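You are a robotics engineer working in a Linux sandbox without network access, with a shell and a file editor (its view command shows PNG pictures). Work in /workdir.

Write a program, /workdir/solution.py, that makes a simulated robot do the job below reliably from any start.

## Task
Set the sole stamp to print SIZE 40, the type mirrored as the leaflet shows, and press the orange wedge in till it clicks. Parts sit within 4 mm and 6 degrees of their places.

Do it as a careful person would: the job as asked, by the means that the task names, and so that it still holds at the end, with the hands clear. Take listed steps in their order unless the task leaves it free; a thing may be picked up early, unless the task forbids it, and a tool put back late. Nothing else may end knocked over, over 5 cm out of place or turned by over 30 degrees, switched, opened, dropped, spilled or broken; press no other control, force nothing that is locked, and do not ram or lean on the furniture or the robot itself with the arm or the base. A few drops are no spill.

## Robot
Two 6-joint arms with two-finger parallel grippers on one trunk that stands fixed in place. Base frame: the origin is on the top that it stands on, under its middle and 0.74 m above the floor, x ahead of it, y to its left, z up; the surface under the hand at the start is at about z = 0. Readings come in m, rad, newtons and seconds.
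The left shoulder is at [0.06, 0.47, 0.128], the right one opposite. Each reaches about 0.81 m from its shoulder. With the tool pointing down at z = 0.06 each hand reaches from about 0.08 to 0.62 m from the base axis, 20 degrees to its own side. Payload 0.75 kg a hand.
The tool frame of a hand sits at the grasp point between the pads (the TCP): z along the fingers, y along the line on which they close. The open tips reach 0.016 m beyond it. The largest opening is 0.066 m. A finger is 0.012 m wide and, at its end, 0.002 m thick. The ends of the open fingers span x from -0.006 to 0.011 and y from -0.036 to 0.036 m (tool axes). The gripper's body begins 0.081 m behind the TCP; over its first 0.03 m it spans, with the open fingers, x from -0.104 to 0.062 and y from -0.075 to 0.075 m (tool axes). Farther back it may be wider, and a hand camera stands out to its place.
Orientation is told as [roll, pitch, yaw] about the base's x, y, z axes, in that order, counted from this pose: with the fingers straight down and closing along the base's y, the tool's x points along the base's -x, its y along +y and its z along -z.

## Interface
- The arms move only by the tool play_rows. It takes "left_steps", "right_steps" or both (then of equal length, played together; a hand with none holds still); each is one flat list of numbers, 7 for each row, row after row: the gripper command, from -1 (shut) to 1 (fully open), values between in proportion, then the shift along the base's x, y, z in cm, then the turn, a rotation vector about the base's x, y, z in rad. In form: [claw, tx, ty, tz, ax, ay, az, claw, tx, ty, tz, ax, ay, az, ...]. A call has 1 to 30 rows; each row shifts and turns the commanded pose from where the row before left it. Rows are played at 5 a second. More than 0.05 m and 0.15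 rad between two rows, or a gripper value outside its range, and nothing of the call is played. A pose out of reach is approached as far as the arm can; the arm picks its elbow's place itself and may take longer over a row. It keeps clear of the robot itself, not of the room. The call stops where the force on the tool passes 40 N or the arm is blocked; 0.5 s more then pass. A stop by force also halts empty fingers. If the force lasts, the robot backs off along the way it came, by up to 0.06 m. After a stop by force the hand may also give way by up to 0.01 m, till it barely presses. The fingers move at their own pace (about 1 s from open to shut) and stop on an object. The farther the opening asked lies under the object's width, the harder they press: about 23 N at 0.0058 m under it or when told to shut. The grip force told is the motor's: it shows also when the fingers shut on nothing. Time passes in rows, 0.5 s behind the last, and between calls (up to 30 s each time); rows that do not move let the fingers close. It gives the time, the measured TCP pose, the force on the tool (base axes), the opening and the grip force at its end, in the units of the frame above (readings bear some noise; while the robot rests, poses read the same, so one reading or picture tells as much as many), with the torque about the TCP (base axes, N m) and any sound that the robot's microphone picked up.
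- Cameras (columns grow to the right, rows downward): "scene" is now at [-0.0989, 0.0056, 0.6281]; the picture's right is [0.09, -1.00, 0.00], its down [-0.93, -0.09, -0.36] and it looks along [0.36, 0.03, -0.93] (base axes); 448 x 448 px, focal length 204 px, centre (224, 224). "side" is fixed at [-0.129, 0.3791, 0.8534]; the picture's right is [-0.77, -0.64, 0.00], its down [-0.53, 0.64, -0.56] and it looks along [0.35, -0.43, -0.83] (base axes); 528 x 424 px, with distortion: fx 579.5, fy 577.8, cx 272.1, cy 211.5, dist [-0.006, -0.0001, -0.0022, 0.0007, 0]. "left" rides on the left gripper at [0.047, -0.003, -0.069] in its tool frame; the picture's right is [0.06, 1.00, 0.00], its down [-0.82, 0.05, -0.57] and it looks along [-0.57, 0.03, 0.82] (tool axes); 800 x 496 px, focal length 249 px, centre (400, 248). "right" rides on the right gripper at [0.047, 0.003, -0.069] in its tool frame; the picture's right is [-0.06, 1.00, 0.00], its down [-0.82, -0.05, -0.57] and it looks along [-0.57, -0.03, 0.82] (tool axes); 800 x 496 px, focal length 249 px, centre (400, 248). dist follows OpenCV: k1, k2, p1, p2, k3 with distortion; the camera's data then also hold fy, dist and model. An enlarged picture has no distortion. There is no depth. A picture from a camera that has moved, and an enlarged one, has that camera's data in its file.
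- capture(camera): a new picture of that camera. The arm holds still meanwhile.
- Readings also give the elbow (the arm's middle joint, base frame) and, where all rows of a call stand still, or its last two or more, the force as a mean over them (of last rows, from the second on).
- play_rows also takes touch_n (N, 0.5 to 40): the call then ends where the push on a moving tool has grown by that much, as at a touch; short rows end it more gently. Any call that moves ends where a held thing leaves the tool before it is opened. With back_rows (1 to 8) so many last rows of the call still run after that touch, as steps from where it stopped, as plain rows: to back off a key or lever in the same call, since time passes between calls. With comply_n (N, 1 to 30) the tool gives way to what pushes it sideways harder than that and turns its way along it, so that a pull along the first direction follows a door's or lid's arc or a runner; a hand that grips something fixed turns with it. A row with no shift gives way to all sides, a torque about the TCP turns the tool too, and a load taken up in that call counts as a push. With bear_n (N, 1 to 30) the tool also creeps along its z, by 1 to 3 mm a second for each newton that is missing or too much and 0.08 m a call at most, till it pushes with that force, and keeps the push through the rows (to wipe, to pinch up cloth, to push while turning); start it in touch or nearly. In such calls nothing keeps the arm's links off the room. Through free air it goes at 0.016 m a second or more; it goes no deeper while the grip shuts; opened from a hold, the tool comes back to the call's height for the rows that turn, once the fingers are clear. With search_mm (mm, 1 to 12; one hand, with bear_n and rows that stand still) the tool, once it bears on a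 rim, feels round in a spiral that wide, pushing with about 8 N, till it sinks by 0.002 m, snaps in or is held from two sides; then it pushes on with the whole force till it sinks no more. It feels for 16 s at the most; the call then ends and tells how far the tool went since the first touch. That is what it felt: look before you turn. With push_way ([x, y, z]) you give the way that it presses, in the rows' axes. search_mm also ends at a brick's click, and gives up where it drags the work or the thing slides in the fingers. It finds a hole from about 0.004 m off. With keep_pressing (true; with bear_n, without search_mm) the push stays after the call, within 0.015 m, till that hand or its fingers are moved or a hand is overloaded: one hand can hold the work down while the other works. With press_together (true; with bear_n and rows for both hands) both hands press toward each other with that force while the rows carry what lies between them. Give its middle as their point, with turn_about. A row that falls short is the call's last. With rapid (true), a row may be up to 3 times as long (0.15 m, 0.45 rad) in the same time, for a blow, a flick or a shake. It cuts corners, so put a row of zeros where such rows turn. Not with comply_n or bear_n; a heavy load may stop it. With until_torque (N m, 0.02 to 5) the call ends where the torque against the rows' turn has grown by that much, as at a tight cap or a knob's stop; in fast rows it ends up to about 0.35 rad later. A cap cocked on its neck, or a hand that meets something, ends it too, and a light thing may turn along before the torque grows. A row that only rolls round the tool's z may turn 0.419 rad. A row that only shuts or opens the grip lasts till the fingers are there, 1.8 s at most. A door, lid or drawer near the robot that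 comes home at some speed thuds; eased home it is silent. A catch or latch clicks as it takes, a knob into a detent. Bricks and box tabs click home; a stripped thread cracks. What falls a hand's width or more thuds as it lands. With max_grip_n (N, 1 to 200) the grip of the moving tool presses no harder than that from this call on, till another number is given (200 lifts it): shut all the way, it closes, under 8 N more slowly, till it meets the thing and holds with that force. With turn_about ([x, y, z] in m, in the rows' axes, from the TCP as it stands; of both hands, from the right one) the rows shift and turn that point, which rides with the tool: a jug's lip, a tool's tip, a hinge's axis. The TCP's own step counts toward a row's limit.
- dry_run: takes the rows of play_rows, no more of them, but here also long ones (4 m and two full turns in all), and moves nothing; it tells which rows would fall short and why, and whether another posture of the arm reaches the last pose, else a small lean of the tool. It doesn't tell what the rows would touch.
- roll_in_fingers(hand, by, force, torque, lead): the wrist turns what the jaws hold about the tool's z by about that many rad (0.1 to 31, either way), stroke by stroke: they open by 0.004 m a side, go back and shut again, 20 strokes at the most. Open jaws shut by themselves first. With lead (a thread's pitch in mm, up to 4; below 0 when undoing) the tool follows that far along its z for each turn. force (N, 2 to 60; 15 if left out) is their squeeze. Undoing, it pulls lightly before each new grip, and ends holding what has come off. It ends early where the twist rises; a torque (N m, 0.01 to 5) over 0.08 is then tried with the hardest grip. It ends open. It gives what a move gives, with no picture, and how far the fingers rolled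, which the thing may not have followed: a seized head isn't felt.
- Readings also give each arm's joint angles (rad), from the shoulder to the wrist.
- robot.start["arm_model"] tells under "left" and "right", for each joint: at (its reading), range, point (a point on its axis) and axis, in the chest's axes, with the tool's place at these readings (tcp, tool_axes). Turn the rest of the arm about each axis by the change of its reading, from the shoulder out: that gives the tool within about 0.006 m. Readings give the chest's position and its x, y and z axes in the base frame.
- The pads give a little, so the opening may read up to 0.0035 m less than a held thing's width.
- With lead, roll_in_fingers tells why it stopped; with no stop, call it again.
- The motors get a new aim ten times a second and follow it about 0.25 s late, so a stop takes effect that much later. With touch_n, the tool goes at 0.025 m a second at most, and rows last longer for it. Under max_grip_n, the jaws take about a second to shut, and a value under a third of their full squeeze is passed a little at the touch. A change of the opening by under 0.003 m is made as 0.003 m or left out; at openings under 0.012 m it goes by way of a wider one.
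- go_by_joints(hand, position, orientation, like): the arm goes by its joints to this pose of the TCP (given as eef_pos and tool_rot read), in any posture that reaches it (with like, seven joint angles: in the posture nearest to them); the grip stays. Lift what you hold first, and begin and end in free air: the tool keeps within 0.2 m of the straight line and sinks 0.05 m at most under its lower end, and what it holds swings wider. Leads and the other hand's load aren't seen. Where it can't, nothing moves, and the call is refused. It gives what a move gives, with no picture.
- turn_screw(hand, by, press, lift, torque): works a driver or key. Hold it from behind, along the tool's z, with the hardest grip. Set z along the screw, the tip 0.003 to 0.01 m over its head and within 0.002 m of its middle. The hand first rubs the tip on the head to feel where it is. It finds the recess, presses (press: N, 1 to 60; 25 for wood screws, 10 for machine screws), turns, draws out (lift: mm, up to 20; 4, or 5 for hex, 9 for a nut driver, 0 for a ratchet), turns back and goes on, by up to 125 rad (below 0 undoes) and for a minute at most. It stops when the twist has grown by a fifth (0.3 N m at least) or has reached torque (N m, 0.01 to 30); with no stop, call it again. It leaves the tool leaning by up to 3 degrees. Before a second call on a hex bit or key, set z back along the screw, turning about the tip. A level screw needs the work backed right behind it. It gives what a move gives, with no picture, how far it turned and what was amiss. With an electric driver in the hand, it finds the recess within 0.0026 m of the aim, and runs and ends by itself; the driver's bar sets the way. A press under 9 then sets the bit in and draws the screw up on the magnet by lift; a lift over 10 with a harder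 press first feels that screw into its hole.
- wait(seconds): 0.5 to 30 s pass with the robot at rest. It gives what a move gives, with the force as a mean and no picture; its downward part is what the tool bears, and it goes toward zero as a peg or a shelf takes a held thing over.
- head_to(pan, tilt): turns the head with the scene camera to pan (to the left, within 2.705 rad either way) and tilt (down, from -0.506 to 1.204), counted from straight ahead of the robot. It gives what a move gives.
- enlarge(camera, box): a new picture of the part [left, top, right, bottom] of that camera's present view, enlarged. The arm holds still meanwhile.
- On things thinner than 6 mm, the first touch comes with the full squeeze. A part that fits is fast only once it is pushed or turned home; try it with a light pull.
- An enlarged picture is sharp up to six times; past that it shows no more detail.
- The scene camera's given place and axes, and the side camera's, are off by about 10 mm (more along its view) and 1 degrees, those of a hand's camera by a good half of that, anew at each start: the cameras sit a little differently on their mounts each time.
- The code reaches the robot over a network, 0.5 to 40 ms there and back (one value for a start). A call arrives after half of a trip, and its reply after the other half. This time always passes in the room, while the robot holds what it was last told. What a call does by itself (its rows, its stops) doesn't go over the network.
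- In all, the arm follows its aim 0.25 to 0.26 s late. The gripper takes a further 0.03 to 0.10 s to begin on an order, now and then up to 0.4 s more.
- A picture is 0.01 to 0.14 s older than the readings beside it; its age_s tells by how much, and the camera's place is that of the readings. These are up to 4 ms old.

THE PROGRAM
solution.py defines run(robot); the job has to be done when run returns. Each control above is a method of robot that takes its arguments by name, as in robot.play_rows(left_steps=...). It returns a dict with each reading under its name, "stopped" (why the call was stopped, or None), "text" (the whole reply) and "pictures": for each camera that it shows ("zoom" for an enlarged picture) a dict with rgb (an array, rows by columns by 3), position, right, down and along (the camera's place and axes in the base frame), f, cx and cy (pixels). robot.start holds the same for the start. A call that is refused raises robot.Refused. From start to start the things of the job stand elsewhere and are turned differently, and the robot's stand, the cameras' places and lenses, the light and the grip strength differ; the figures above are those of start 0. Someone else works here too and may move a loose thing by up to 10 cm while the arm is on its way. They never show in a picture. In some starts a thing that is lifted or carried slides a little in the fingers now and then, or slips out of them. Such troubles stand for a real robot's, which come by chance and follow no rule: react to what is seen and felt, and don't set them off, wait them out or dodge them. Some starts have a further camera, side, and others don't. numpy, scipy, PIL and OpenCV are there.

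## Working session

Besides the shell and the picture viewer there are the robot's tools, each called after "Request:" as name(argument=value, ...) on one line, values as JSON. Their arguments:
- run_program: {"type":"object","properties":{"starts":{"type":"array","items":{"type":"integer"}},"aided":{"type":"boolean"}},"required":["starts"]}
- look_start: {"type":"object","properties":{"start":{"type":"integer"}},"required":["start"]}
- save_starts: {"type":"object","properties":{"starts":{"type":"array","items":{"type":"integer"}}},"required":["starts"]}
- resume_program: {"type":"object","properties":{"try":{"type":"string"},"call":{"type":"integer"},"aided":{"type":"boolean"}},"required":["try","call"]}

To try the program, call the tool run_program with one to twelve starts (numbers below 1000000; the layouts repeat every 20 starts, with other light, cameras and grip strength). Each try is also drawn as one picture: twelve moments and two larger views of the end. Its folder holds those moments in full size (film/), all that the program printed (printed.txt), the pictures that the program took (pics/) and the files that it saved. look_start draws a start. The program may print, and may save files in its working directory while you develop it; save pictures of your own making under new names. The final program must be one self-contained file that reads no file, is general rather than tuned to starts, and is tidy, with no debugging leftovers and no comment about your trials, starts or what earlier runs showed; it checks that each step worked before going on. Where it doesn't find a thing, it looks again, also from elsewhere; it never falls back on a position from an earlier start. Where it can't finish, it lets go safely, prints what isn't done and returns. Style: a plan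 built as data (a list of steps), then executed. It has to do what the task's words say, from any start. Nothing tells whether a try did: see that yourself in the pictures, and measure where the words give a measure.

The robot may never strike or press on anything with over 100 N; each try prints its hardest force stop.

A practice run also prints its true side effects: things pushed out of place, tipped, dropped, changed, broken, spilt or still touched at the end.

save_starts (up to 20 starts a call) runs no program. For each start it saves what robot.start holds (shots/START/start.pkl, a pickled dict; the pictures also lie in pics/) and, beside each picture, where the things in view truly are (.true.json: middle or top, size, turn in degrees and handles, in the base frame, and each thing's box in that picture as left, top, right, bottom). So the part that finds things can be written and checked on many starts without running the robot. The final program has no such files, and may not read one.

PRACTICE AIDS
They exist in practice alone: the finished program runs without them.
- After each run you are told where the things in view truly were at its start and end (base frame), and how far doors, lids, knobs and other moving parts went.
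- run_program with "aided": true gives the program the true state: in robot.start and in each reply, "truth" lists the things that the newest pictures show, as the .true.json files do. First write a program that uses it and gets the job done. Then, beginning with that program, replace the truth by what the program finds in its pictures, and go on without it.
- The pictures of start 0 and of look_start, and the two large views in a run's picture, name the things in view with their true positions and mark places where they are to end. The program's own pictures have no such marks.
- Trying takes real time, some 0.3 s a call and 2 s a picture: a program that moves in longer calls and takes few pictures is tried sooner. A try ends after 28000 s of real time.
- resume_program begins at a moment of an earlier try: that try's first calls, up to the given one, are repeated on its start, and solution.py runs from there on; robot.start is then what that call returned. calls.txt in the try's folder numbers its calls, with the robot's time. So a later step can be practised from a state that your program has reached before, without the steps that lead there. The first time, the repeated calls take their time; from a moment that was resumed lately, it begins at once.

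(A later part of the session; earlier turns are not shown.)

```bash
cd /workdir && cat src/i_looking.py src/f_pieces.py
```

```text
# ---------------------------------------------------------------- looking

WORK_MIDDLE = np.array([0.36, 0, 0])
WIDE_VIEW, NEAR_VIEW = 0.62, 0.21
FINGER_VIEW_GAP = 43 * MM


class Observer:
    """Keeps the picture of the world up to date, moving the arms to look where that is needed."""

    def __init__(self, robot):
        self.robot = robot
        self.arms = [Arm(robot, side) for side in ("left", "right")]
        self.world = World()
        self.head = None

    @staticmethod
    def parked(arm):
        return close_to(arm.T, arm.home, 0.04, 0.15)

    def park(self, arm):
        if not self.parked(arm):
            home = arm.swing(arm.q, arm.joints(arm.home))
            arm.follow(route(arm, self.world.obstacles(), arm.home) if self.world.leaflet else home)

    def travel(self, arm, goal, piece=None, hold=None):
        for other in self.arms:
            if other is not arm:
                self.park(other)
        arm.follow(route(arm, self.world.obstacles(without=piece), goal, piece and (piece.model, hold)))

    def overview(self):
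        """A wide shot with the arms out of the way, and the fits of the leaflet, holders and boards in it."""
        for arm in self.arms:
            self.park(arm)
        self.head = self.head or Head(self.robot)
        shot = self.head.look(WORK_MIDDLE, WIDE_VIEW)
        leaflet, masks = find_leaflet(shot), hues(shot)
        if leaflet.support < 0.6:
            raise Trouble("the leaflet is not in view")
        beside = ~shot.silhouette(LEAFLET.solids, leaflet.T)
        holders = find_slabs(shot, HOLDER, (masks["grey"] | masks["brass"]) & beside, (0.17, 0.07))
        return shot, leaflet, holders[:1], find_slabs(shot, BOARD, masks["brown"] & beside, (0.18, 0.17))

    def calibrate(self):
        """Look at the fingers, the holder and the boards from several sides to learn the robot's errors."""
        world, calibration = self.world, Calibration()
        world.doubt = World.UNCALIBRATED
        for arm in self.arms:
            arm.errors = np.zeros_like(arm.errors)
        shot, leaflet, holders, boards = self.overview()
        if not holders:
            raise Trouble("the holder is not in view")
        world.leaflet, world.holder = Thing(LEAFLET, on_table(LEAFLET, leaflet.T)), Thing(HOLDER, holders[0].T)
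        world.boards = [Thing(BOARD, fit.T) for fit in boards]
        for thing, fit in zip((world.holder, *world.boards), holders + boards):
            calibration.add(self.head, thing, shot, fit)
        calibration.solve()
        for arm in self.arms:
            self.sight_fingers(arm, calibration)
            views = self.views_round(arm, world.holder, 3)
            for board in sorted(world.boards, key=lambda board: norm(board.T[:3, 3] - arm.shoulder))[:1]:
                views = self.views_round(arm, board, 2 if len(views) == 3 else 3)[::-1] + views
            if sum(self.sight_landmark(arm, thing, T, calibration) for thing, T in views) < 3:
                raise Trouble(f"the {arm.side} camera saw too few landmarks")
        world.doubt = 0.0

    def calibrated(self):
        return not self.world.doubt

    def sight_fingers(self, arm, calibration):
        arm.open_to(FINGER_VIEW_GAP)
        shot = arm.look(apply(arm.T, 6 * MM * Z), 3.0)
        shot.covers = []
        fit = locate(shot, Fingers(arm.gap), arm.T, stiffness(0.012, 1.5 * DEG), 0.015, zoom=0.12, keep=5)
        arm.opening = arm.WIDEST
        if fit.support < 0.5:
            raise Trouble(f"the {arm.side} fingers were not made out")
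        calibration.add(arm, None, shot, fit)
        calibration.solve()

    def views_round(self, arm, thing, count):
        """Up to so many tool poses, far apart in their roll, from which to look at a landmark."""
        obstacles = self.world.obstacles()
        for elevation in (68 * DEG, 52 * DEG):
            views = [viewpoint(arm, obstacles, thing.T[:3, 3], bearing, elevation, 0.24)
                     for bearing in np.arange(0, 360, 20) * DEG]
            views = [T for T in views if T is not None and abs(arm.joints(T)[5]) < 2.3]
            if len(views) >= count:
                break
        views.sort(key=lambda T: arm.joints(T)[5])
        picks = np.linspace(0, len(views) - 1, min(count, len(views))).round().astype(int)
        return [(thing, views[k]) for k in picks]

    def sight_landmark(self, arm, thing, T, calibration):
        self.travel(arm, T)
        shot = arm.look(thing.T[:3, 3], 1.7)
        fit = locate(shot, thing.model, thing.T, stiffness(0.03, 4 * DEG), 0.04, 6 * DEG, 0.08, keep=4)
        if fit.support < 0.55 or fit.seen < 0.5:
            return False
        calibration.add(arm, thing, shot, fit)
        if calibration.solve() > 8:
            raise Trouble("the views of the landmarks disagree")
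        return True

    def survey(self):
        """Bring the landmarks up to date, forget the pieces that have gone and read the new ones."""
        world = self.world
        shot, leaflet, holders, boards = self.overview()
        world.leaflet.T = on_table(LEAFLET, leaflet.T)
        kept = refine(shot, HOLDER, world.holder.T, LEVEL_PRIOR, (5, 4, 3, 2, 2), world.covers(world.holder))
        holder = max([kept, *holders], key=lambda fit: fit.support + 0.1 * (fit is kept))
        if holder.support > 0.5 and not close_to(on_table(HOLDER, holder.T), world.holder.T, 5 * MM, 2 * DEG):
            world.move_holder(on_table(HOLDER, holder.T))
        for board in world.boards:
            for fit in sorted(boards, key=lambda fit: norm(fit.T[:2, 3] - board.T[:2, 3]))[:1]:
                if 4 * MM < norm(fit.T[:2, 3] - board.T[:2, 3]) < 0.15:
                    board.T = on_table(BOARD, fit.T)
        masks = piece_masks(shot, WORK_MIDDLE)
        world.pieces = [piece for piece in world.pieces if world.seated(piece) or seems_there(shot, masks, piece)]
        points = np.array([point for _, _, point in self.blobs(shot, 0)]).reshape(-1, 3)
        while len(points):
            first = points[np.argmin(points[:, 1])]
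            near = np.abs(points - first - (0, 0.09, 0))[:, 1] < 0.1
            near &= points[:, 0] < points[near, 0].min() + 0.22
            self.scan(self.head.look((points[near].min(axis=0) + points[near].max(axis=0)) / 2, NEAR_VIEW))
            points = points[~near]

    def blobs(self, shot, border):
        """The kind, votes and place of each blob that no known thing accounts for, as the reading goes on."""
        world = self.world
        middle = shot.on_level(shot.size / 2, 0)
        masks = piece_masks(shot, middle)
        masks["brass"] &= ~shot.silhouette([HOLDER.strip], world.holder.T, 2 * MM)
        masks["grey"] = specks(masks["grey"] & ~shot.silhouette(HOLDER.solids, world.holder.T, 3 * MM),
                               (45 * MM * shot.scale_at(middle)) ** 2)
        screens = [(solid, world.leaflet.T, 0.01) for solid in LEAFLET.solids]
        for kind, mask in masks.items():
            passed = np.zeros(mask.shape, np.uint8)
            while kind == "brass" or not world.piece(KINDS[kind][0].name):
                known = np.zeros_like(mask)
                for piece in world.pieces:
                    known |= shot.silhouette([piece.model], piece.T, 2 * MM)
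                point = thickest(shot, mask & ~known & (passed == 0))
                if point is None:
                    break
                pixel, scale = shot.project(point), shot.scale_at(point)
                cv2.circle(passed, [int(v) for v in pixel], int(11 * MM * scale) + 1, 1, -1)
                if (-0.1 < point[0] < 0.6 and abs(point[1]) < 0.58 and shot.inside(pixel, border * scale)
                        and shot.shows(point[None], screens)[0]):
                    yield kind, np.where(known, 0, 2 * mask - 1).astype(np.float32), point

    def scan(self, shot):
        """Add the pieces that a shot shows and that are not known yet."""
        for kind, votes, point in self.blobs(shot, 18 * MM):
            others = self.world.covers(Thing(KINDS[kind][0], pose(p=point)))
            readings = self.world.possible(read_blob(shot, kind, votes, point, self.world.floor, others), shot.eye)
            if readings and readings[0].score > (0.6 if kind == "grey" else 0.35):
                self.world.pieces.append(Piece(readings))
        self.world.name_pieces()

    def search(self, name):
        """Look over the table, with the head's camera and then with the hands', till a part shows up."""
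        self.survey()
        places = [np.array([x, y, 0]) for y in (0.1, -0.1, 0.3, -0.3, 0.5, -0.5) for x in (0.36, 0.14)]
        for place in places:
            if not self.world.piece(name):
                self.scan(self.head.look(place, NEAR_VIEW))
        for place, bearings in itertools.product(places, ((0, 60, -60, 120), (180, -120, 90, -90))):
            view = None if self.world.piece(name) else self.find_view(place, np.array(bearings) * DEG, 65 * DEG, 0.25)
            if view:
                self.travel(*view)
                self.scan(view[0].look(place, 1.5))
        if not self.world.piece(name):
            raise Trouble(f"the {name} is nowhere to be seen")

    def find_view(self, point, bearings, elevation, distance):
        """An arm and a tool pose from which its camera sees a point from the first bearing that can be had."""
        obstacles = self.world.obstacles()
        for bearing, arm in itertools.product(bearings, sorted(self.arms, key=lambda arm: norm(arm.shoulder - point))):
            T = viewpoint(arm, obstacles, point, bearing, elevation, distance)
            if T is not None:
                return arm, T
        return None

    def inspect(self, piece):
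        """Take a close look at a doubtful piece; a type that lies is looked in the face."""
        lying = not upward(piece.T)[2]
        face = np.arctan2(piece.T[1, 2], piece.T[0, 2]) if lying else heading(piece.T)
        bearings = face + (np.array([0, 25, -25, 50, -50, 180, 140, -140, 90, -90]) + 20 * piece.looks) * DEG
        piece.looks += 1
        elevation, distance = (48 * DEG, 0.17) if lying and len(piece.model.strokes) else (62 * DEG, 0.15)
        view = self.find_view(piece.T[:3, 3], bearings, elevation, distance)
        if view:
            view[0].opening = Arm.WIDEST
            self.travel(*view)
            self.examine(view[0], piece)

    def refit_holder(self, shot, load=()):
        """Take the holder's pose as this shot has it, so that what the hand does next agrees with the shot."""
        holder = self.world.holder
        fit = locate(shot, HOLDER, holder.T, stiffness((0.01, 0.01, 3 * MM), (0.5 * DEG, 0.5 * DEG, 3 * DEG)),
                     0.012, 0, 0, self.world.covers(holder) + list(load))
        if fit.support < 0.5:
            raise Trouble("the holder is not where it was")
        self.world.move_holder(fit.T)

    def examine(self, arm, piece):
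        """Read a piece, and refit its neighbours, from where the hand is."""
        world = self.world
        shot = arm.look(piece.T[:3, 3], 1.8 if world.at_holder(piece) else 2.5)
        if world.at_holder(piece):
            self.refit_holder(shot)
        if not world.seated(piece) or self.belies(shot, piece):
            self.reread(shot, piece)
        for other in world.pieces:
            if other is not piece and norm(other.T[:3, 3] - piece.T[:3, 3]) < 0.06:
                self.belies(shot, other)
        self.scan(shot)

    def belies(self, shot, piece):
        """Refit a piece close to where it is thought to be; tells whether the shot speaks against that."""
        part, others = piece.model, self.world.covers(piece)
        outline = Outline(shot, part, piece.T, others)
        if len(outline.points) < 0.3 * outline.expected:
            return False
        step = 2.5 * MM * shot.scale_at(piece.T[:3, 3])
        fit = refine(shot, part, piece.T, rest_prior(), (step, step, 0.6 * step, 3, 2), others)
        best = judged(shot, part, fit, others)
        if best.score < 0.55:
            fit = locate(shot, part, piece.T, rest_prior(), 4 * MM, 0, 0, others, keep=2)
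            best = max(best, judged(shot, part, fit, others), key=lambda reading: reading.score)
        if best.score < (0.55 if kind_of(part) == "grey" else 0.38):
            return True
        piece.move_to(self.world.at_rest(part, best.T, shot.eye))
        return False

    def reread(self, shot, piece):
        """Read a piece anew near where it is thought to be; if it is not there, forget it."""
        world, kind = self.world, kind_of(piece.model)
        others, prior = world.covers(piece), rest_prior(12 * DEG if lean(piece.T) > 5 * DEG else 1.5 * DEG)
        fit = locate(shot, piece.model, piece.T, prior, (5 if world.at_holder(piece) else 12) * MM, 8 * DEG, 0, others)
        readings = read_box(shot, kind, piece.model.size, fit.T, prior, others) if fit.support > 0.3 else []
        if not readings or readings[0].score < 0.5:
            votes = 2 * piece_masks(shot, piece.T[:3, 3])[kind].astype(np.float32) - 1
            for solid, T, _ in others:
                votes[shot.silhouette([solid], T) & isinstance(solid, Part)] = 0
            readings += read_blob(shot, kind, votes, piece.T[:3, 3], world.floor, others)
        readings = world.possible(readings, shot.eye, piece)
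        if max((reading.score for reading in readings), default=0) < 0.3:
            world.pieces.remove(piece)
            raise Trouble(f"the {piece.model.name} is not where it was")
        piece.take_readings(readings)

    def refit_load(self, shot, arm, piece, hold):
        """The hold as a shot shows it; a piece can slide and swivel only between the pads."""
        axes = np.kron(np.eye(2), arm.T[:3, :3].T)
        prior = stiffness((4 * MM, 0.6 * MM, 3 * MM), (1 * DEG, 8 * DEG, 1 * DEG)) @ axes
        best = Fit(arm.T @ inv(hold))
        for swivel in np.array([0, 15, -15, 30, -30, 50, -50]) * DEG:
            pivot = arm.T @ pose(p=FINGERTIP)
            start = pivot @ pose(turn(1, swivel)) @ inv(pivot) @ arm.T @ inv(hold)
            best = max(best, locate(shot, piece.model, start, prior, 6 * MM, 0, 0), key=lambda fit: fit.support)
            if best.support > 0.65:
                break
        if best.support < 0.4:
            raise Trouble(f"the {piece.model.name} was not made out between the fingers")
        return inv(best.T) @ arm.T


# ---------------------------------------------------------------- telling the pieces apart

@dataclass
class Reading:
    """One way to understand what a shot shows: this part at this pose."""

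    part: Part
    T: np.ndarray
    score: float


KINDS = {"brass": [part for part in PARTS.values() if len(part.strokes)],
         "orange": [PARTS["wedge"]], "grey": [PARTS["spacer"]]}
BLANKS = {"brass": [Body(block((-half, -11, -13), (half, 11, 13)).corners, BRASS) for half in (6, 7.8, 9.6)],
          "orange": [Body(PARTS["wedge"].corners * (1, 1, end), ORANGE) for end in (1, -1)],
          "grey": [Body(PARTS["spacer"].solids[0].corners, None)]}
QUARTER_TURNS = sorted((pose(np.round(R)) for R in Rotation.create_group("O").as_matrix()), key=np.trace)[::-1]
LEVELS = (0, BOARD.height, HOLDER.height - HOLDER.slot[2], HOLDER.tab.high[2] + HOLDER.height, HOLDER.height)


def kind_of(part):
    return next(kind for kind, parts in KINDS.items() if part in parts)


def upward(T):
    """The signed axis of a block that points up most nearly."""
    k = np.argmax(np.abs(T[2, :3]))
    return np.eye(3)[k] * np.sign(T[2, k])


def lean(T):
    return angle(T[:3, :3] @ upward(T), Z)


def levelled(T):
    return pose(turn_onto(T[:3, :3] @ upward(T), Z) @ T[:3, :3], T[:3, 3])


def lowest(solid, T):
    return apply(T, solid.corners)[:, 2].min()


def alike(part, A, B, within=25 * DEG):
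    """Whether two poses turn a part the same way, as far as that can matter."""
    relative = A[:3, :3].T @ B[:3, :3]
    sideways = abs(relative[0, 0]) if part.two_way else relative[0, 0]
    return min(sideways, relative[2, 2]) > np.cos(within)


def come_to_rest(solid, T, eye, floor):
    """T moved along the line of sight to the lowest level on which the solid can lie."""
    sight = T[:3, 3] - eye
    for level in LEVELS:
        resting = shifted(T, sight * (level - lowest(solid, T)) / sight[2])
        inner = apply(resting, solid.corners * (1 - 3 * MM / solid.high))
        if np.all(floor(inner) < inner[:, 2]):
            break
    return resting


def leaning(T, floor):
    """T as it would lean on a step of the floor beside it, or None where the floor is even."""
    ring = np.array([rot(Z * a) @ X for a in np.arange(0, 360, 15) * DEG])
    rise = floor(T[:3, 3] + 18 * MM * ring) @ ring
    return nudged(T, np.r_[0, 0, 0, unit(np.cross(rise, Z)) * 20 * DEG]) if norm(rise) > 5 * MM else None


def rest_prior(tilt=1 * DEG):
    return stiffness((0.02, 0.02, 2 * MM), (tilt, tilt, 20 * DEG))


def glyph_mismatch(shot, part, T, others=()):
    """How badly the thin dark marks on a type's faces agree with its glyph, from 0 to 1."""
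    eye = apply(inv(T), shot.eye)
    grid = np.mgrid[-1:1:21j, -1:1:21j].reshape(2, -1).T
    wrong = total = 1e-9
    for axis in range(3):
        side = np.sign(eye[axis])
        points = np.insert(grid, axis, side, axis=1) * (part.size / 2 - 1.3 * MM * (np.arange(3) != axis))
        sight = unit(eye - points.mean(axis=0))
        shown = shot.shows(apply(T, points), others)
        if side * sight[axis] < 0.2 or shown.sum() < 40:
            continue
        level = sample(shot.log, shot.project(apply(T, points))[None])[0, :, :2].mean(axis=1)
        bright = np.percentile(level[shown], 80)
        level = np.where(shown, np.minimum(level, bright), bright).reshape(21, 21)
        reach = 3.2 * MM / (side * sight[axis]) / np.delete(part.size / 20, axis)
        around = cv2.morphologyEx(level, cv2.MORPH_CLOSE, np.ones(2 * reach.astype(int) + 1))
        points, dark = points[shown], np.clip(((around - level).ravel()[shown] - 0.15) / 0.35, 0, 1)
        expected = np.zeros(len(points))
        if axis == 2 and side > 0:
            flat = [p - (p @ sight)[..., None] * sight for p in (points, *part.strokes.transpose(1, 0, 2))]
            blur = 0.3 * MM + 1.5 / shot.scale_at(T[:3, 3])
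            expected = np.clip(0.5 + (part.STROKE - segment_distance(*flat).min(axis=1)) / blur, 0, 1)
        weight = 1.0 if axis == 2 else 0.4
        wrong += weight * np.sum((dark - expected) ** 2)
        total += weight * len(points)
    return wrong / total


def judged(shot, part, fit, others):
    """A fit as a reading, scored by its edges and by its glyph."""
    marks = glyph_mismatch(shot, part, fit.T, others) if len(part.strokes) else 0
    return Reading(part, fit.T, fit.support - 2 * marks)


def read_box(shot, kind, size, T, prior, others=()):
    """The readings, best first, of a block of about this size at T."""
    found = []
    step = np.clip(1.2 * MM * shot.scale_at(T[:3, 3]), 2.5, 7)
    for part in KINDS[kind]:
        tried = []
        for quarter in QUARTER_TURNS:
            start = T @ quarter
            fits = np.abs(np.abs(quarter[:3, :3]) @ part.size - size).max() < 3.2 * MM
            if fits and not any(alike(part, start, other) for other in tried):
                tried.append(start)
                found.append(judged(shot, part, refine(shot, part, start, prior, (step, 0.6 * step, 2), others), others))
    return sorted(found, key=lambda reading: -reading.score)


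def silhouette_starts(shot, kind, votes, point):
    """Blocks near a point, lying every way, whose silhouettes gather most votes."""
    zoom, centre = 1.2 / MM / shot.scale_at(point), shot.project(point)
    patch = cv2.warpAffine(votes, np.column_stack([zoom * np.eye(2), 48 - zoom * centre]), (97, 97))
    starts = []
    for R in (np.eye(3), rot(X * np.pi / 2), rot(Y * np.pi / 2)):
        tried = []
        for blank, yaw in itertools.product(BLANKS[kind], np.arange(0, 180, 10) * DEG):
            T = pose(rot(Z * yaw) @ R, point)
            corners = 16 * (zoom * (shot.project(apply(T, blank.corners)) - centre) + 30)
            template = cv2.fillConvexPoly(np.zeros((61, 61), np.float32),
                                          cv2.convexHull(corners.astype(np.int32)), 1, shift=4)
            _, score, _, where = cv2.minMaxLoc(cv2.matchTemplate(patch, template, cv2.TM_CCORR))
            T[:3, 3] = shot.on_level(centre + (np.array(where) - 18) / zoom, point[2])
            tried.append((score, yaw, blank, T))
        kept = []
        for start in sorted(tried, key=lambda start: -start[0]):
            if len(kept) < 4 and all(abs(wrap(2 * (start[1] - other[1]))) > 30 * DEG for other in kept):
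                kept.append(start)
        starts += kept
    best = max(start[0] for start in starts)
    return [(blank, T) for score, _, blank, T in starts if score > 0.7 * best]


def read_blob(shot, kind, votes, point, floor, others=()):
    """The readings, best first, of the piece that a blob of votes round a point shows."""
    step = np.clip(2.5 * MM * shot.scale_at(point), 4, 14)
    boxes = []
    for blank, flat in silhouette_starts(shot, kind, votes, point):
        for T, tilt in ((flat, 1 * DEG), (leaning(flat, floor), 12 * DEG)):
            if T is not None:
                fit = refine(shot, blank, come_to_rest(blank, T, shot.eye, floor), rest_prior(tilt),
                             (step, step, 0.6 * step, 0.4 * step, 2), others, stretchy=kind == "brass")
                if T is flat or lean(fit.T) > 8 * DEG:
                    boxes.append((fit.support, 2 * blank.high * (fit.stretch, 1, 1), tilt,
                                  come_to_rest(blank, fit.T, shot.eye, floor)))
    found, tried = [], []
    for support, size, tilt, T in sorted(boxes, key=lambda box: -box[0]):
        shape = T[:3, :3] * size @ T[:3, :3].T
        if support > 0.3 and len(tried) < 3 and all(np.abs(shape - other).max() > 1.2 * MM for other in tried):
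            tried.append(shape)
            found += read_box(shot, kind, size, T, rest_prior(tilt), others)
    for reading in found:
        reading.score -= 0.08 * (lean(reading.T) > 6 * DEG)
    return sorted(found, key=lambda reading: -reading.score)


def thickest(shot, mask, least=3.3 * MM):
    """The point over the table at which a mask is thickest, or None where it is too thin for a piece."""
    depth = cv2.distanceTransform(np.pad(mask, 1).astype(np.uint8), cv2.DIST_L2, 3)[1:-1, 1:-1]
    _, radius, _, pixel = cv2.minMaxLoc(depth)
    point = shot.on_level(np.array(pixel), 0.015)
    return point if radius > least * shot.scale_at(point) else None


def piece_masks(shot, point):
    """The masks of the three kinds of piece, with the glyphs filled in at the scale of that point."""
    masks = hues(shot)
    masks["brass"] = morph(masks["brass"], cv2.MORPH_CLOSE, 4 * MM * shot.scale_at(point))
    return {kind: masks[kind] for kind in KINDS}


def specks(mask, area):
    """The mask without its blobs of more than this area."""
    _, labels, stats, _ = cv2.connectedComponentsWithStats(morph(mask, cv2.MORPH_OPEN, 3).astype(np.uint8))
    return (labels > 0) & (stats[labels, cv2.CC_STAT_AREA] < area)


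def seems_there(shot, masks, piece):
    """Whether a piece's upper face shows in its colour, or lies outside the shot."""
    up = upward(piece.T)
    points = (box_corners(-piece.model.size, piece.model.size) * (1 - abs(up)) / 5 + up * piece.model.size / 2)
    pixels = shot.project(apply(piece.T, points))
    mask = masks[kind_of(piece.model)].astype(np.float32)
    return not shot.inside(pixels).all() or sample(mask, pixels[None]).mean() > 0.55
```

```bash
cd /workdir && cat src/h_planner.py; cat exp/dbg.py exp/e6.py tools/calls.py; cat tools/dev.py
```

```text
# ---------------------------------------------------------------- planning grips and ways

CRUISE = 62 * MM
LEAST_ROOM, GOOD_ROOM = 1.5 * MM, 5 * MM
ENTRY_GAP, SEAT_LIFT, PAD_GIVE = 4 * MM, 1.5 * MM, 1.5 * MM


@dataclass
class Grip:
    """A way to hold a part. Its cost counts against the room that it leaves, in the same unit."""

    arm: Arm
    hold: np.ndarray
    width: float
    opening: float
    cost: float
    new_up: np.ndarray
    target: np.ndarray = None
    into_slot: bool = False


def raised(T, load=None, height=CRUISE):
    """A tool pose lifted till the fingertips and their load are at least this high."""
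    low = apply(T, FINGERTIP)[2] if load is None else lowest(load[0], T @ inv(load[1]))
    return shifted(T, Z * max(height - low, 0))


def hand_bodies(arm, q, gap, lift=0.0):
    fore, T = arm.frames(q + arm.misreading(q, arm.errors))
    swept = [(solid, F, 0.0) for solid, F in finger_solids(T, gap)] + [(solid, T, 5 * MM) for solid in HAND_BODY]
    return [Placed(FOREARM, fore, 5 * MM)] + [
        Placed(solid, F, margin, shifted(F, lift * Z) if lift else None) for solid, F, margin in swept]


def keeps_off_body(arm, q, lift=0.0):
    """Whether the robot allows this posture; it keeps the hand, taken as wide open, away from its own body."""
    tool = arm.tool(q)[:2, 3]
    if min(norm(tool), norm(tool - arm.shoulder[:2])) > 0.3:
        return True
    return ROBOT.clearance(hand_bodies(arm, q - arm.misreading(q, arm.errors), arm.WIDEST, lift)) > arm.caution


def room(arm, obstacles, T, gaps, load=None, spare=0.05):
    """The room that a hand has at T and on its way up from there; below zero if it cannot be there."""
    above = raised(T, load)
    q = arm.joints(T, spare)
    if q is None or arm.joints(above, spare / 2) is None:
        return -1.0
    least, lift = GOOD_ROOM, above[2, 3] - T[2, 3]
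    for gap in gaps:
        least = obstacles.clearance(hand_bodies(arm, q, gap, lift), least)
    return least if least < -5 * MM or keeps_off_body(arm, q, lift) else -1.0


def route(arm, obstacles, goal, load=None):
    """Joint readings that lead up from where the arm is, over everything, and down to the goal."""
    def clear(q):
        bodies = hand_bodies(arm, q, arm.gap)
        if load:
            bodies.append(Placed(load[0], arm.tool(q) @ inv(load[1])))
        return (min(norm(q - ends[0]), norm(q - ends[1])) < 0.05
                or obstacles.clearance(bodies, 8 * MM) >= 8 * MM and keeps_off_body(arm, q))

    home = arm.joints(arm.home)
    for detour, height in itertools.product(range(4), CRUISE + np.array([0, 0.015, 0.04, 0.08, 0.14])):
        top = raised(goal, load, height)
        up, down = arm.line(arm.T, raised(arm.T, load, height), 12 * MM), arm.line(top, goal, 12 * MM)
        if up is None or down is None or arm.joints(top, -0.04) is None:
            continue
        start, end = ends = up[-1], arm.joints(top, -0.04)
        vias = ([], [np.r_[start[:3], end[3:]]], [np.r_[end[:3], start[3:]]],
                [np.r_[home[:5], start[5]], np.r_[home[:5], end[5]]])[detour]
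        over = [q for a, b in itertools.pairwise([start, *vias, end]) for q in arm.swing(a, b)]
        if all(map(clear, over)):
            return up + over + down
    raise Trouble(f"no free way for the {arm.side} arm")


def hold_at(up, closing, pitch, tip):
    """The tool's pose in a part's frame, its fingertips at tip and pitched about the closing line."""
    R = rot(closing * pitch) @ np.column_stack([np.cross(up, closing), closing, -up])
    return pose(R, tip - R @ FINGERTIP)


def quarters_to_stand(up):
    return int(round(1 - up[2]))


def free_span(world, piece):
    """The stretch of the slot that is left for a piece behind those that come before it."""
    earlier = ROW[:ROW.index(piece.model.name)]
    low, high = -HOLDER.slot[0], HOLDER.slot[0]
    for other in world.in_slot():
        along = apply(world.in_holder(other), other.model.corners)[:, 0]
        if other.model.name in earlier:
            low = max(low, along.mean() + other.model.size[0] / 2)
        elif other is not piece:
            high = min(high, along.min())
    return low, high


class Planner:
    """Finds the next grip for one piece: straight into the slot, or first to a better place or side."""

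    def __init__(self, world, arms, piece, failed=()):
        self.world, self.arms, self.piece, self.part = world, arms, piece, piece.model
        self.failed = failed
        self.obstacles = world.obstacles(without=piece)
        self.seats = list(self.slot_grips())

    def next_grip(self):
        for least, moves in itertools.product((LEAST_ROOM, -1.2 * MM), range(1, 5)):
            grip = self.first_of(moves, self.piece.T, least)
            if grip:
                return grip
        raise Trouble(f"no way to grip the {self.part.name}")

    def first_of(self, moves, T, least):
        """The first of so many grips that bring the part from T into the slot."""
        up = upward(T)
        if moves == 1:
            return self.best(self.seats, T, least) if up[2] > 0 else None
        groups = [[grip for grip in group if quarters_to_stand(grip.new_up) <= moves - 2]
                  for group in self.moving_grips(up)]
        grips = sorted(filter(None, (self.best(group, T, least) for group in groups)), key=lambda grip: grip.cost)
        tries = itertools.islice(self.set_downs(grips, T, moves == 2), 150 if moves == 2 else 8)
        return next((grip for grip in tries if self.first_of(moves - 1, grip.target, 0.6 * GOOD_ROOM)), None)

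    def best(self, grips, T, least):
        """The grip that suits a part at T best; a lack of room, and like grips that failed, add to its cost."""
        chosen = None
        for grip in sorted(grips, key=lambda grip: grip.cost):
            if chosen and grip.cost >= chosen.cost:
                break
            tool = T @ grip.hold
            free = room(grip.arm, self.obstacles, tool, (grip.opening, grip.width), (self.part, grip.hold))
            free -= 3 * MM * sum(close_to(tool, other, 8 * MM, 14 * DEG) for other in self.failed)
            if free >= least and (chosen is None or grip.cost + GOOD_ROOM - free < chosen.cost):
                chosen = replace(grip, cost=grip.cost + GOOD_ROOM - free)
        return chosen

    def with_openings(self, arm, hold, cost, new_up):
        width = abs(hold[:3, 1]) @ self.part.size
        return [Grip(arm, hold, width, width + 2 * beside, cost + extra, new_up)
                for beside, extra in ((7 * MM, 0), (4 * MM, 1.5 * MM))]

    def slot_grips(self):
        """All grips by which the upright part can be lowered into the slot and slid against its neighbour."""
        size = self.part.size
        low, high = free_span(self.world, self.piece)
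        depth = min(size[2] - HOLDER.slot[2] - 3 * MM, 10 * MM)
        for arm, spin, sign, pitch in itertools.product(
                self.arms, (0, np.pi)[:1 + self.part.two_way], (1, -1), np.array([0, 10, -10, 20, -20, 30, -30])):
            seat = self.world.holder.T @ level_pose(low + size[0] / 2, 0, size[2] / 2 - HOLDER.slot[2], spin)
            entry = shifted(seat, self.world.holder.T[:3, 0] * np.clip(high - low - size[0], 0, ENTRY_GAP))
            for aside in np.arange(0, size[0] / 2 - 0.4 * MM, 1 * MM):
                hold = hold_at(Z, sign * Y, pitch * DEG, np.array([aside * np.cos(spin), 0, size[2] / 2 - depth]))
                if room(arm, self.obstacles, shifted(seat, SEAT_LIFT * Z) @ hold, [size[1] - 2 * PAD_GIVE]) < 1 * MM:
                    continue
                if room(arm, self.obstacles, entry @ hold, [size[1] + 8 * MM], (self.part, hold)) > 0:
                    cost = abs(pitch) / 10 * MM + 0.2 * aside + strain(arm, entry @ hold)
                    yield from (replace(grip, target=seat, into_slot=True)
                                for grip in self.with_openings(arm, hold, cost, Z))
                break

    def moving_grips(self, up):
        """Groups of like grips that carry the part as it lies or give it a quarter turn toward standing."""
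        high = abs(up) @ self.part.size
        sides = [sign * axis for axis in np.eye(3) if not axis @ up for sign in (1, -1)]
        for arm, closing in itertools.product(self.arms, sides):
            ahead = np.cross(up, closing)
            long = abs(ahead) @ self.part.size
            middle = self.part.taper / 2 * Z * (1 - abs(up))
            for pitch in (0, 15, -15, 30, -30, 38, 44, -46, -52):
                new_up = up if abs(pitch) <= 30 else -np.sign(pitch) * ahead
                if new_up is up:
                    depth = min(10 * MM, high - 4.5 * MM)
                    tips = [(depth, 0, 0), (max(depth - 4 * MM, 4 * MM), 0, 2 * MM),
                            (depth, long / 2 - 5 * MM, 1 * MM), (depth, 5 * MM - long / 2, 1 * MM)]
                elif quarters_to_stand(new_up) < quarters_to_stand(up):
                    depth, out = min(high / 2, high - 7 * MM), (new_up @ ahead) * max(long / 2 - 8 * MM, 0)
                    tips = [(depth, 0, 0), (depth, out, 0.5 * MM), (max(depth - 3 * MM, 3 * MM), out, 1.5 * MM)]
                else:
                    continue
                awkward = abs(pitch) / 15 * MM if new_up is up else (pitch != 38) * 0.7 * MM
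                yield [grip for depth, aside, cost in tips for grip in self.with_openings(
                    arm, hold_at(up, closing, pitch * DEG, up * (high / 2 - depth) + ahead * aside
                                 + (aside == 0) * middle * abs(ahead)), cost + awkward + 2 * MM * abs(closing[2]), new_up)]

    def spots(self, T):
        """Level places with free space round them, those near T and the slot first."""
        places = np.mgrid[0.08:0.5:0.012, -0.42:0.42:0.012, 0:1].reshape(3, -1).T
        places[:, 2] = self.world.floor(places)
        fine = places[:, 2] <= BOARD.height
        for way in (rot(Z * a) @ X for a in np.arange(0, 360, 30) * DEG):
            fine &= self.world.floor(places + 0.024 * way) == places[:, 2]
            fine &= self.world.floor(places + 0.04 * way) <= BOARD.height
        for other in self.world.pieces:
            fine &= (np.linalg.norm(places[:, :2] - other.T[:2, 3], axis=1) > 0.05) | (other is self.piece)
        places = places[fine]
        costs = sum(weight * np.linalg.norm(places[:, :2] - near[:2, 3], axis=1)
                    for weight, near in ((1, T), (0.5, self.world.holder.T)))
        kept = []
        for place in places[np.argsort(costs)]:
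            if all(norm(place - other) > 0.03 for other in kept):
                kept.append(place)
                yield place

    def set_downs(self, grips, T, last):
        """The grips, each with a pose on a free spot to which it can bring the part."""
        inserters = {grip.arm for grip in self.seats} if last else self.arms
        for place in self.spots(T) if grips else ():
            if not any(norm(place[:2] - arm.shoulder[:2]) < 0.63 for arm in inserters):
                continue
            for yaw in np.array([0, 30, -30, 60, -60, 90, -90, 120, -120, 150, -150, 180]) * DEG:
                for grip in grips:
                    R = rot(Z * yaw) @ turn_onto(T[:3, :3] @ grip.new_up, Z) @ T[:3, :3]
                    target = pose(R, place + Z * (abs(grip.new_up) @ self.part.size) / 2)
                    if self.can_set_down(grip, target):
                        yield replace(grip, target=target)
                        break

    def can_set_down(self, grip, target):
        free = room(grip.arm, self.obstacles, target @ grip.hold, [grip.opening], (self.part, grip.hold), 0.12)
        tip_height = lowest(FINGERS[1][0], target @ grip.hold) - lowest(self.part, target)
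        return free >= min(0.8 * GOOD_ROOM, tip_height - 0.1 * MM) > 0 and (
            self.obstacles.clearance([Placed(self.part, shifted(target, 5 * MM * Z))]) > 4 * MM)


def strain(arm, T):
    """A cost for postures near full stretch, in which the arm places its tool less well."""
    return max(0.9 - arm.nominal_joints(T)[2], 0) * 3 * MM


def pressing_hold(world, arms, piece):
    """The arm, and the tool's pose in a piece's frame, with which the shut fingers best push on its top."""
    obstacles = world.obstacles(without=piece)
    for pitch in np.array([0, 8, -8, 15, -15]) * DEG:
        holds = [(arm, hold_at(Z, closing, pitch, piece.model.high * Z)) for arm in arms for closing in (Y, -Y, X, -X)]
        holds = [(arm, hold) for arm, hold in holds if room(arm, obstacles, piece.T @ hold, [0.0]) > 3 * MM]
        if holds:
            return min(holds, key=lambda item: norm(item[0].joints(piece.T @ item[1]) - item[0].q))
    raise Trouble(f"no hand can press on the {piece.model.name}")


def viewpoint(arm, obstacles, point, bearing, elevation, distance):
    """The tool pose from which the hand's camera sees a point from that side, if the arm can go there."""
    toward = rot(Z * bearing) @ X
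    eye = point + distance * (np.cos(elevation) * toward + np.sin(elevation) * Z)
    for pitch in np.array([0, -20, 15]) * DEG:
        R = rot(Z * (bearing + np.pi)) @ FINGERS_DOWN @ turn(1, pitch)
        T = raised(pose(R, eye - R @ arm.nominal_mount[:3, 3]))
        if room(arm, obstacles, T, [arm.WIDEST], spare=0.12) >= GOOD_ROOM:
            return T
    return None


import time as _time, traceback as _tb
np.set_printoptions(precision=1,suppress=True,linewidth=220)
_REC=[None]; _LINES=[]
def _say(*a):
    _LINES.append(f'[{len(_REC[0].log)-1+_OFF[0]}] '+' '.join(str(x) for x in a))
def _rel(T): return f'{T[:3,3]/MM} up{upward(T).astype(int)} lean{lean(T)/DEG:.1f} hd{heading(T)/DEG:.1f}'
def _rd(r): return f'{r.part.name}:{"xyz"[np.abs(upward(r.T)).argmax()]}{int(upward(r.T).sum()):+d}={r.score:.2f}'
def _pc(p): return f'{p.model.name} {_rel(p.T)} '+' '.join(_rd(r) for r in sorted(p.readings,key=lambda r:-r.score)[:3])
_NAME={'Z':'letter z','S':'letter s','E':'letter e','I':'letter i','4':'figure four','0':'figure nought','spacer':'type spacer','wedge':'lock wedge','7':'figure seven','R':'letter r','3':'figure three','L':'letter l'}
def _err(part,T):
    for t in _REC[0].log[-1]['r'].get('truth') or []:
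        if t['name'].startswith(_NAME[part.name]): return f"ERR{(T[:3,3]-t['centre'])/MM} tilt {angle(T[:3,2],Z)/DEG:.0f}/{t['tilt']}"
    return ''
def _hook(cls,name,after=None,before=None):
    f=getattr(cls,name)
    def g(self,*a,**k):
        if before: before(self,*a,**k)
        r=f(self,*a,**k)
        if after: after(self,r,*a,**k)
        return r
    setattr(cls,name,g)
_hook(Calibration,'add',lambda s,r,v,t,sh,fit:_say('sight',getattr(v,'side','head'),type(t.model).__name__ if t else 'fingers',f'{fit.support:.2f} {fit.seen:.2f}',(difference(fit.T,t.T if t else v.T))*1000))
_hook(Calibration,'solve',lambda s,r:_LINES.__setitem__(-1,_LINES[-1]+f' chi {r:.1f}'))
_hook(Observer,'calibrate',lambda s,r:[_say('errors',v.errors*1000) for v in s.arms+[s.head]]+[_say('holder',_rel(s.world.holder.T))])
_hook(Observer,'survey',lambda s,r:[_say('  survey',_pc(p),s.world.sure_of(p),_err(p.model,p.T)) for p in s.world.pieces if p not in _B['old']]+[_say('  gone',p.model.name) for p in _B['old'] if p not in s.world.pieces],lambda s:_B.update(old=list(s.world.pieces)))
_hook(Observer,'search',None,lambda s,n:_say('SEARCH',n))
_hook(Observer,'inspect',None,lambda s,p:_say('inspect',p.model.name))
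_B={}
_hook(Observer,'reread',lambda s,r,a,p:_say('examined',_pc(p),'moved',difference(p.T,_B['T'])*1000,_err(p.model,p.T),('inholder '+_rel(shifted(s.world.in_holder(p),-X*place_of(p.model.name)))) if p in s.world.in_slot() and p.model.name in ROW else ''),lambda s,a,p:_B.update(T=p.T))
_hook(Observer,'belies',lambda s,r,a,p:_say('  BELIED' if r else '  kept',p.model.name,'moved',difference(p.T,_B['T'])*1000,_err(p.model,p.T),('inholder '+_rel(shifted(s.world.in_holder(p),-X*place_of(p.model.name)))) if p in s.world.in_slot() and p.model.name in ROW else ''),lambda s,a,p:_B.update(T=p.T))
_hook(World,'move_holder',None,lambda s,T:_say('  holder moved',difference(T,s.holder.T)*1000))
_hook(Planner,'next_grip',lambda s,g:_say('PLAN',s.part.name,g.arm.side,'slot' if g.into_slot else 'down '+_rel(g.target),f'pitch {angle((s.piece.T@g.hold)[:3,2],-Z)/DEG:.0f} tip',apply(g.hold,FINGERTIP)/MM,f'open {g.opening/MM:.0f} cost {g.cost/MM:.1f}'))
_hook(Observer,'refit_load',lambda s,r,sh,a,p,h:_say('  load',difference(inv(r),inv(h))*1000,f'gap {a.gap/MM:.1f}',_err(p.model,a.T@inv(r))))
def _gl(s,r,goal,step=0,free=True):
    if not free: _say('  contact glide miss',s.miss(goal)*1000,'F',np.array(s.reply[s.side+'_ft_force']))
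_hook(Arm,'glide',_gl)
_hook(Arm,'settle',lambda s,r,goal,*a,**k:_say('  settled',s.miss(goal)*1000))
_hook(Arm,'open_to',lambda s,r,o,h=None:_say(f'  gap {s.gap/MM:.1f} asked {o/MM:.0f} force',s.reply[s.side+'_grip_force']))
def _pl(s,r,*a,**k):
    if 'heard' in s.reply['text']: _say('  HEARD',[l for l in s.reply['text'].split('\n') if 'heard' in l])
    extra=[l for l in s.reply['text'].split('\n') if not l.startswith(('left_','right_','clock','chest','head'))]
    extra=[l for l in extra if l.strip() and not l.startswith('Played')]
    if extra and (s.reply.get('sound') or s.reply.get('sounds') or any('short' in l or 'sound' in l.lower() for l in extra)): _say('  TEXT',extra)
_hook(Arm,'play',_pl)
_TI=Trouble.__init__
def _ti(self,*a): _say('TROUBLE',*a); _TI(self,*a)
Trouble.__init__=_ti
_hook(Arm,'bear',lambda s,r,f:_say('  bear',f,s.T[:3,3]/MM,s.reply[s.side+'_ft_force'],'clicks',s.clicks))
_hook(Arm,'back_off',lambda s,r,h:_say('  back_off',apply(s.T,FINGERTIP)/MM))
_hook(Job,'check_row',None,lambda s,c:_say('CHECK',c))
_hook(Job,'let_go',None,lambda s:_say('LETGO',s.load and (s.load.piece.model.name,s.load.grip.arm.gap)))
def _finish(robot):
    open('trace.txt','w').write('\n'.join(_LINES)+'\n'); robot.save()


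import pickle as _pk, os as _os
def _shared():
    d={('part',k):v for k,v in PARTS.items()}; d.update({('m','H'):HOLDER,('m','B'):BOARD,('m','L'):LEAFLET,('robot',):_REC[0]})
    d.update({('cls',k):v for k,v in globals().items() if isinstance(v,type) and v.__module__==Job.__module__}); return d
def _dump(job):
    ids={id(v):k for k,v in _shared().items()}
    class P(_pk.Pickler):
        def persistent_id(s,o): return ids.get(id(o))
        def reducer_override(s,o):
            if id(type(o)) in ids: return _new,(type(o),),o.__dict__
            return NotImplemented
    ids[id(_new)]=('new',)
    ls=[(v,v.lens,getattr(v,'reply',None)) for v in job.arms+([job.head] if job.head else [])]
    for v,l,r in ls:
        v.lens=dict(l,rgb=np.zeros(np.shape(l['rgb'])[:2]+(0,)))
        if r: v.reply={k:x for k,x in r.items() if k not in('pictures','truth')}
    try:
        with open(f'state_{len(_REC[0].log)-1+_OFF[0]:03d}.pkl','wb') as f: P(f).dump(job)
    finally:
        for v,l,r in ls: v.lens=l
def _new(c): return c.__new__(c)
_OFF=[0]
def _restore(path):
    d=_shared(); d[('new',)]=_new
    class U(_pk.Unpickler):
        def persistent_load(s,k): return d[k]
    _OFF[0]=int(path[-7:-4])
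    return U(open(path,'rb')).load()
_run=run; _att=attempt; _NT=[0]
def attempt(job,action):
    _dump(job); ok=_att(job,action); _NT[0]+=not ok
    if _NT[0]>=5: raise RuntimeError('too many troubles')
    return ok
def run(robot):
    robot=_REC[0]=Recorder(robot); t0=_time.process_time()
    try: _run(robot)
    except Exception: print(_tb.format_exc()[-700:])
    finally: _finish(robot); print('cpu',round(_time.process_time()-t0))
import sys; sys.path.insert(0,'/workdir/tools')
from load import *
L=loadlog(sys.argv[1]); np.set_printoptions(precision=1,suppress=True,linewidth=200)
for e in L[int(sys.argv[2]):int(sys.argv[3])+1]:
    r=e['r']; k=[k for k in e['kw'] if k.endswith('_steps')]
    if k:
        h=k[0][:-6]; rows=np.array(e['kw'][k[0]]).reshape(-1,7)
        print(e['n'],h,len(rows),'rows g%.2f'%rows[0,0],'sum',rows[:,1:4].sum(0)*10,'pos',1000*np.array(r[h+'_eef_pos']),'gap %.1f'%(1000*r[h+'_finger_gap']),r[h+'_grip_force'],'F',np.array(r[h+'_ft_force']),'t',r['clock'],r['stopped'] or '',{k:v for k,v in r.items() if 'sound' in k} or '')
    else: print(e['n'],e['name'],e.get('file'))
if len(sys.argv)>4: print(L[int(sys.argv[3])]['r']['text'],L[int(sys.argv[3])]['r'].keys())
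import sys,glob; sys.path.insert(0,'/workdir/tools')
from load import *
for _f in sorted(glob.glob('/workdir/src/*.py')): exec(compile(open(_f).read(),_f,'exec'))
np.set_printoptions(precision=2,suppress=True,linewidth=200)
def draw(shot,items,im=None,k=1):
    if im is None: im=cv2.resize(np.clip(shot.rgb,0,255).astype('u1'),None,fx=k,fy=k,interpolation=cv2.INTER_CUBIC)
    for model,T,*c in items:
        for l in model.lines(apply(np.linalg.inv(T),shot.eye)):
            u=(shot.project(apply(T,np.array(l[:2])))+0.5)*k-0.5
            if np.abs(u).max()<1e5: cv2.line(im,*[tuple((x*16).astype(int).tolist()) for x in u],c[0] if c else (255,0,0),1,cv2.LINE_AA,4)
    return im
def grid(ims,cols,out='/tmp/a.png',size=None):
    if size: ims=[cv2.resize(i,size,interpolation=cv2.INTER_AREA) for i in ims]
    h=max(i.shape[0] for i in ims); w=max(i.shape[1] for i in ims); W=np.zeros((h*((len(ims)+cols-1)//cols),w*cols,3),'u1')
    for k,i in enumerate(ims): W[(k//cols)*h:(k//cols)*h+i.shape[0],(k%cols)*w:(k%cols)*w+i.shape[1]]=i
    Image.fromarray(W).save(out)
def label(im,t):
    im=np.ascontiguousarray(im); cv2.putText(im,t,(2,12),cv2.FONT_HERSHEY_SIMPLEX,0.42,(255,0,255),1,cv2.LINE_AA); return im
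def true_holder(truth):
    th=[t for t in truth if t['name']=='type holder'][0]; Rh=rot(Z*th['yaw']*DEG)
    return pose(Rh,np.array(th['centre'])*[1,1,0]+Rh@[0,-0.015,0.028])
exec(compile(open('/workdir/exp/dbg.py').read().split('import pickle as _pk, os as _os')[1],'dbg','exec')); import pickle as _pk; _REC=[None]
def state(run,n):
    fs=[f for f in sorted(glob.glob(run+'/state_*.pkl')) if int(f[-7:-4])<=n]; return _restore(fs[-1])
def shot_at(job,L,n):
    e=L[n]; cam=e['kw']['camera']; pic=loadpic(e['file'])
    if cam=='scene': return Shot(pic,job.head.camera(None,job.head.errors)),None
    arm=job.arms[cam=='right']; arm.read(e['state'])
    return Shot(pic,arm.camera(arm.q,arm.errors),[(s,T,0.7*MM) for s,T in finger_solids(arm.T,arm.gap)]),arm
def rel(T): return f'{T[:3,3]/MM} up{upward(T).astype(int)} lean{lean(T)/DEG:.1f} hd{heading(T)/DEG:.1f}'
def rd(r): return f'{r.part.name}:{"xyz"[np.abs(upward(r.T)).argmax()]}{int(upward(r.T).sum()):+d}={r.score:.2f}'
```

```bash
cd /workdir && ls runs/013_start23 runs/013_start23/film; tail -n 70 runs/013_start23/trace.txt | cut -c1-220
```

```text
runs/013_start23:
calls.txt
film
film.png
log.pkl
pics
printed.txt
solution.py
state_000.pkl
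state_036.pkl
state_059.pkl
state_077.pkl
state_095.pkl
state_112.pkl
state_118.pkl
state_124.pkl
state_142.pkl
state_162.pkl
state_177.pkl
state_200.pkl
state_225.pkl
state_237.pkl
state_254.pkl
state_270.pkl
state_274.pkl
state_289.pkl
state_307.pkl
state_317.pkl
state_327.pkl
state_337.pkl
state_347.pkl
trace.txt

runs/013_start23/film:
00_0s.png
01_23s.png
02_60s.png
03_110s.png
04_147s.png
05_206s.png
06_259s.png
07_323s.png
08_401s.png
09_568s.png
10_706s.png
11_852s.png
[263]   holder moved [-0.2  0.7  0.1  1.6  1.4  1.6]
[264]   settled [ 0.3 -1.4 -1.4 -2.  -1.1 -7.4]
[265]   load [-0.1 -0.   0.2  0.4  0.3  0.3] gap 21.1 ERR[ 3.6 -1.  -1. ] tilt 0/0
[265]   holder moved [ 0.2 -0.6 -0.1 -1.8 -1.1 -2.7]
[265]   settled [ 0.1 -0.9 -1.4  0.3 -0.3 -5. ]
[266]   contact glide miss [ 0.2 -0.1  1.2  1.8 -2.4  3.2] F [0.1 3.  2.2]
[266]   settled [ 0.2 -0.1  1.2  1.8 -2.4  3.2]
[267]   contact glide miss [-2.6  0.3  0.3  0.3 -3.3  5.9] F [ -2.5 -12.9  -1.8]
[268]   gap 32.2 asked 32 force 0.1
[270]   holder moved [-0.1  0.  -0.   0.3 -0.   2.2]
[270] CHECK ('0', '4', 'spacer', 'E', 'Z', 'I', 'S')
[274]   holder moved [ -1.3   0.    0.6 -15.7  -3.1  -2.1]
[274] PLAN wedge left down [332. 348.  17.] up[0 0 1] lean0.0 hd67.8 pitch 16 tip [0.  0.  5.5] open 36 cost 0.0
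[278] examined wedge [317.6 355.3  10.9] up[1 0 0] lean22.2 hd7.2 wedge:x+1=1.00 wedge:x-1=0.31 moved [ 0.8 -0.7  0.  -3.6  5.1 -7.5] ERR[ 4.6 -0.7 -0.1] tilt 68/68 
[279]   settled [-0.2  0.7 -2.2  4.   2.3  4.4]
[280]   contact glide miss [-1.3  0.1 -2.   1.4  5.1 -3.2] F [ 0.2 -1.7  3. ]
[281]   settled [-0.7  0.6 -0.  -0.2  2.8  5.3]
[282]   gap 21.0 asked 0 force 33.0
[285]   load [  0.1   0.    0.2  -5.4 -10.7   7.1] gap 21.0 ERR[ 3.2  1.3 -1.4] tilt 1/1
[286]   settled [ 0.2  0.2  0.8 -1.3  1.5  6.8]
[287]   contact glide miss [-0.5 -0.9  0.7 -2.8  2.7 -0.2] F [0.3 1.1 4.8]
[288]   gap 35.8 asked 36 force 0.0
[289] PLAN wedge left slot pitch 0 tip [0. 0. 7.] open 36 cost 0.0
[292] examined wedge [331.9 346.1  17. ] up[0 0 1] lean0.0 hd67.7 wedge:z+1=0.98 wedge:z-1=-0.02 moved [ 0.4 -1.   0.   0.   0.  -1.5] ERR[3.9 0.1 0. ] tilt 0/0 
[293]   settled [ 0.6 -0.7 -0.3 -3.   5.3  0.5]
[294]   contact glide miss [-0.6 -0.5  0.1 -1.5  0.6 -4.5] F [1.3 0.9 3.4]
[294]   settled [-0.6 -0.5  0.1 -1.5  0.6 -4.5]
[295]   gap 20.8 asked 0 force 33.3
[300]   load [ 0.1  0.   0.  -7.6  7.6 -5.4] gap 20.8 ERR[ 3.5 -1.5  0.1] tilt 1/1
[300]   holder moved [ 0.4 -0.5  0.3  2.3  1.   0.9]
[301]   settled [  1.6   1.2   0.6  -2.3 -14.5  -8.1]
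[302]   load [-0.1  0.   0.1  2.  -0.7  0.1] gap 20.8 ERR[ 2.8 -1.6 -0.3] tilt 1/1
[302]   holder moved [ 0.   0.2 -0.2 -0.1  1.  -1.3]
[303]   settled [-0.3  0.  -0.9  1.8  4.  -4.9]
[304]   contact glide miss [-0.9 -0.2  1.  -0.2 -1.  -6.1] F [ 0.4 -0.3  3.1]
[305]   gap 31.8 asked 32 force 0.0
[307]   holder moved [ 0.2 -0.1  0.   0.3 -1.9  2.2]
[309]   holder moved [-0.1 -0.   0.2  2.  -1.1 -1.7]
[310]   gap 0.0 asked 0 force 25.6
[311]   settled [-0.3 -0.8  0.2 -3.5  0.2 -1.4]
[312]   bear 12 [141.9  94.7  67.5] [-1.3, 1.9, 15.2] clicks 0
[313]   bear 18 [141.8  94.4  67.5] [-0.9, 1.8, 20.7] clicks 0
[314]   bear 24 [141.8  94.2  67.6] [-1.1, 4.5, 27.1] clicks 0
[315]   bear 30 [141.7  93.9  67.7] [-1.1, 7.6, 32.6] clicks 0
[317]   back_off [144.6 101.2  86.5]
[319]   holder moved [ 0.1 -0.  -0.3  1.4  0.4  0.3]
[320]   gap 0.0 asked 0 force 25.8
[321]   settled [ 0.1  0.2  0.7  2.5 -1.7 -1. ]
[322]   bear 12 [142.8  95.3  67.6] [-1.6, 2.5, 14.7] clicks 0
[323]   bear 18 [142.8  95.1  67.6] [-1.8, 3.4, 21.0] clicks 0
[324]   bear 24 [142.8  94.9  67.5] [-2.1, 5.5, 28.2] clicks 0
[325]   bear 30 [142.8  94.6  67.8] [-3.1, 8.0, 32.8] clicks 0
[327]   back_off [146.2 102.   86.2]
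[329]   holder moved [ 0.1 -0.3  0.3  0.9 -0.4  0.1]
[330]   gap 0.0 asked 0 force 25.8
[331]   settled [-0.1  0.7  0.1 -2.5 -1.7 -1.4]
[332]   bear 12 [142.6  95.5  67.5] [-1.2, 3.8, 15.5] clicks 0
[333]   bear 18 [142.6  95.3  67.6] [-2.1, 1.6, 19.9] clicks 0
[334]   bear 24 [142.6  95.   67.6] [-2.5, 4.7, 28.3] clicks 0
[335]   bear 30 [142.8  94.5  67.6] [-2.2, 7.3, 32.7] clicks 0
[337]   back_off [146.3 101.6  85.1]
[339]   holder moved [-0.3  0.1 -0.2 -0.9  0.5  2. ]
[340]   gap 0.0 asked 0 force 26.1
[341]   settled [-0.6 -0.5  0.2  2.4  2.4  7.4]
[342]   bear 12 [141.8  94.2  67.6] [-0.7, -0.9, 15.9] clicks 0
[343]   bear 18 [141.7  94.   67.6] [-0.8, 2.0, 19.2] clicks 0
[344]   bear 24 [141.7  93.7  67.6] [-3.3, 3.8, 27.5] clicks 0
[345]   bear 30 [141.5  93.4  67.4] [-1.9, 5.8, 34.6] clicks 0
[347]   back_off [144.6 101.   85.4]
[347] LETGO None
```

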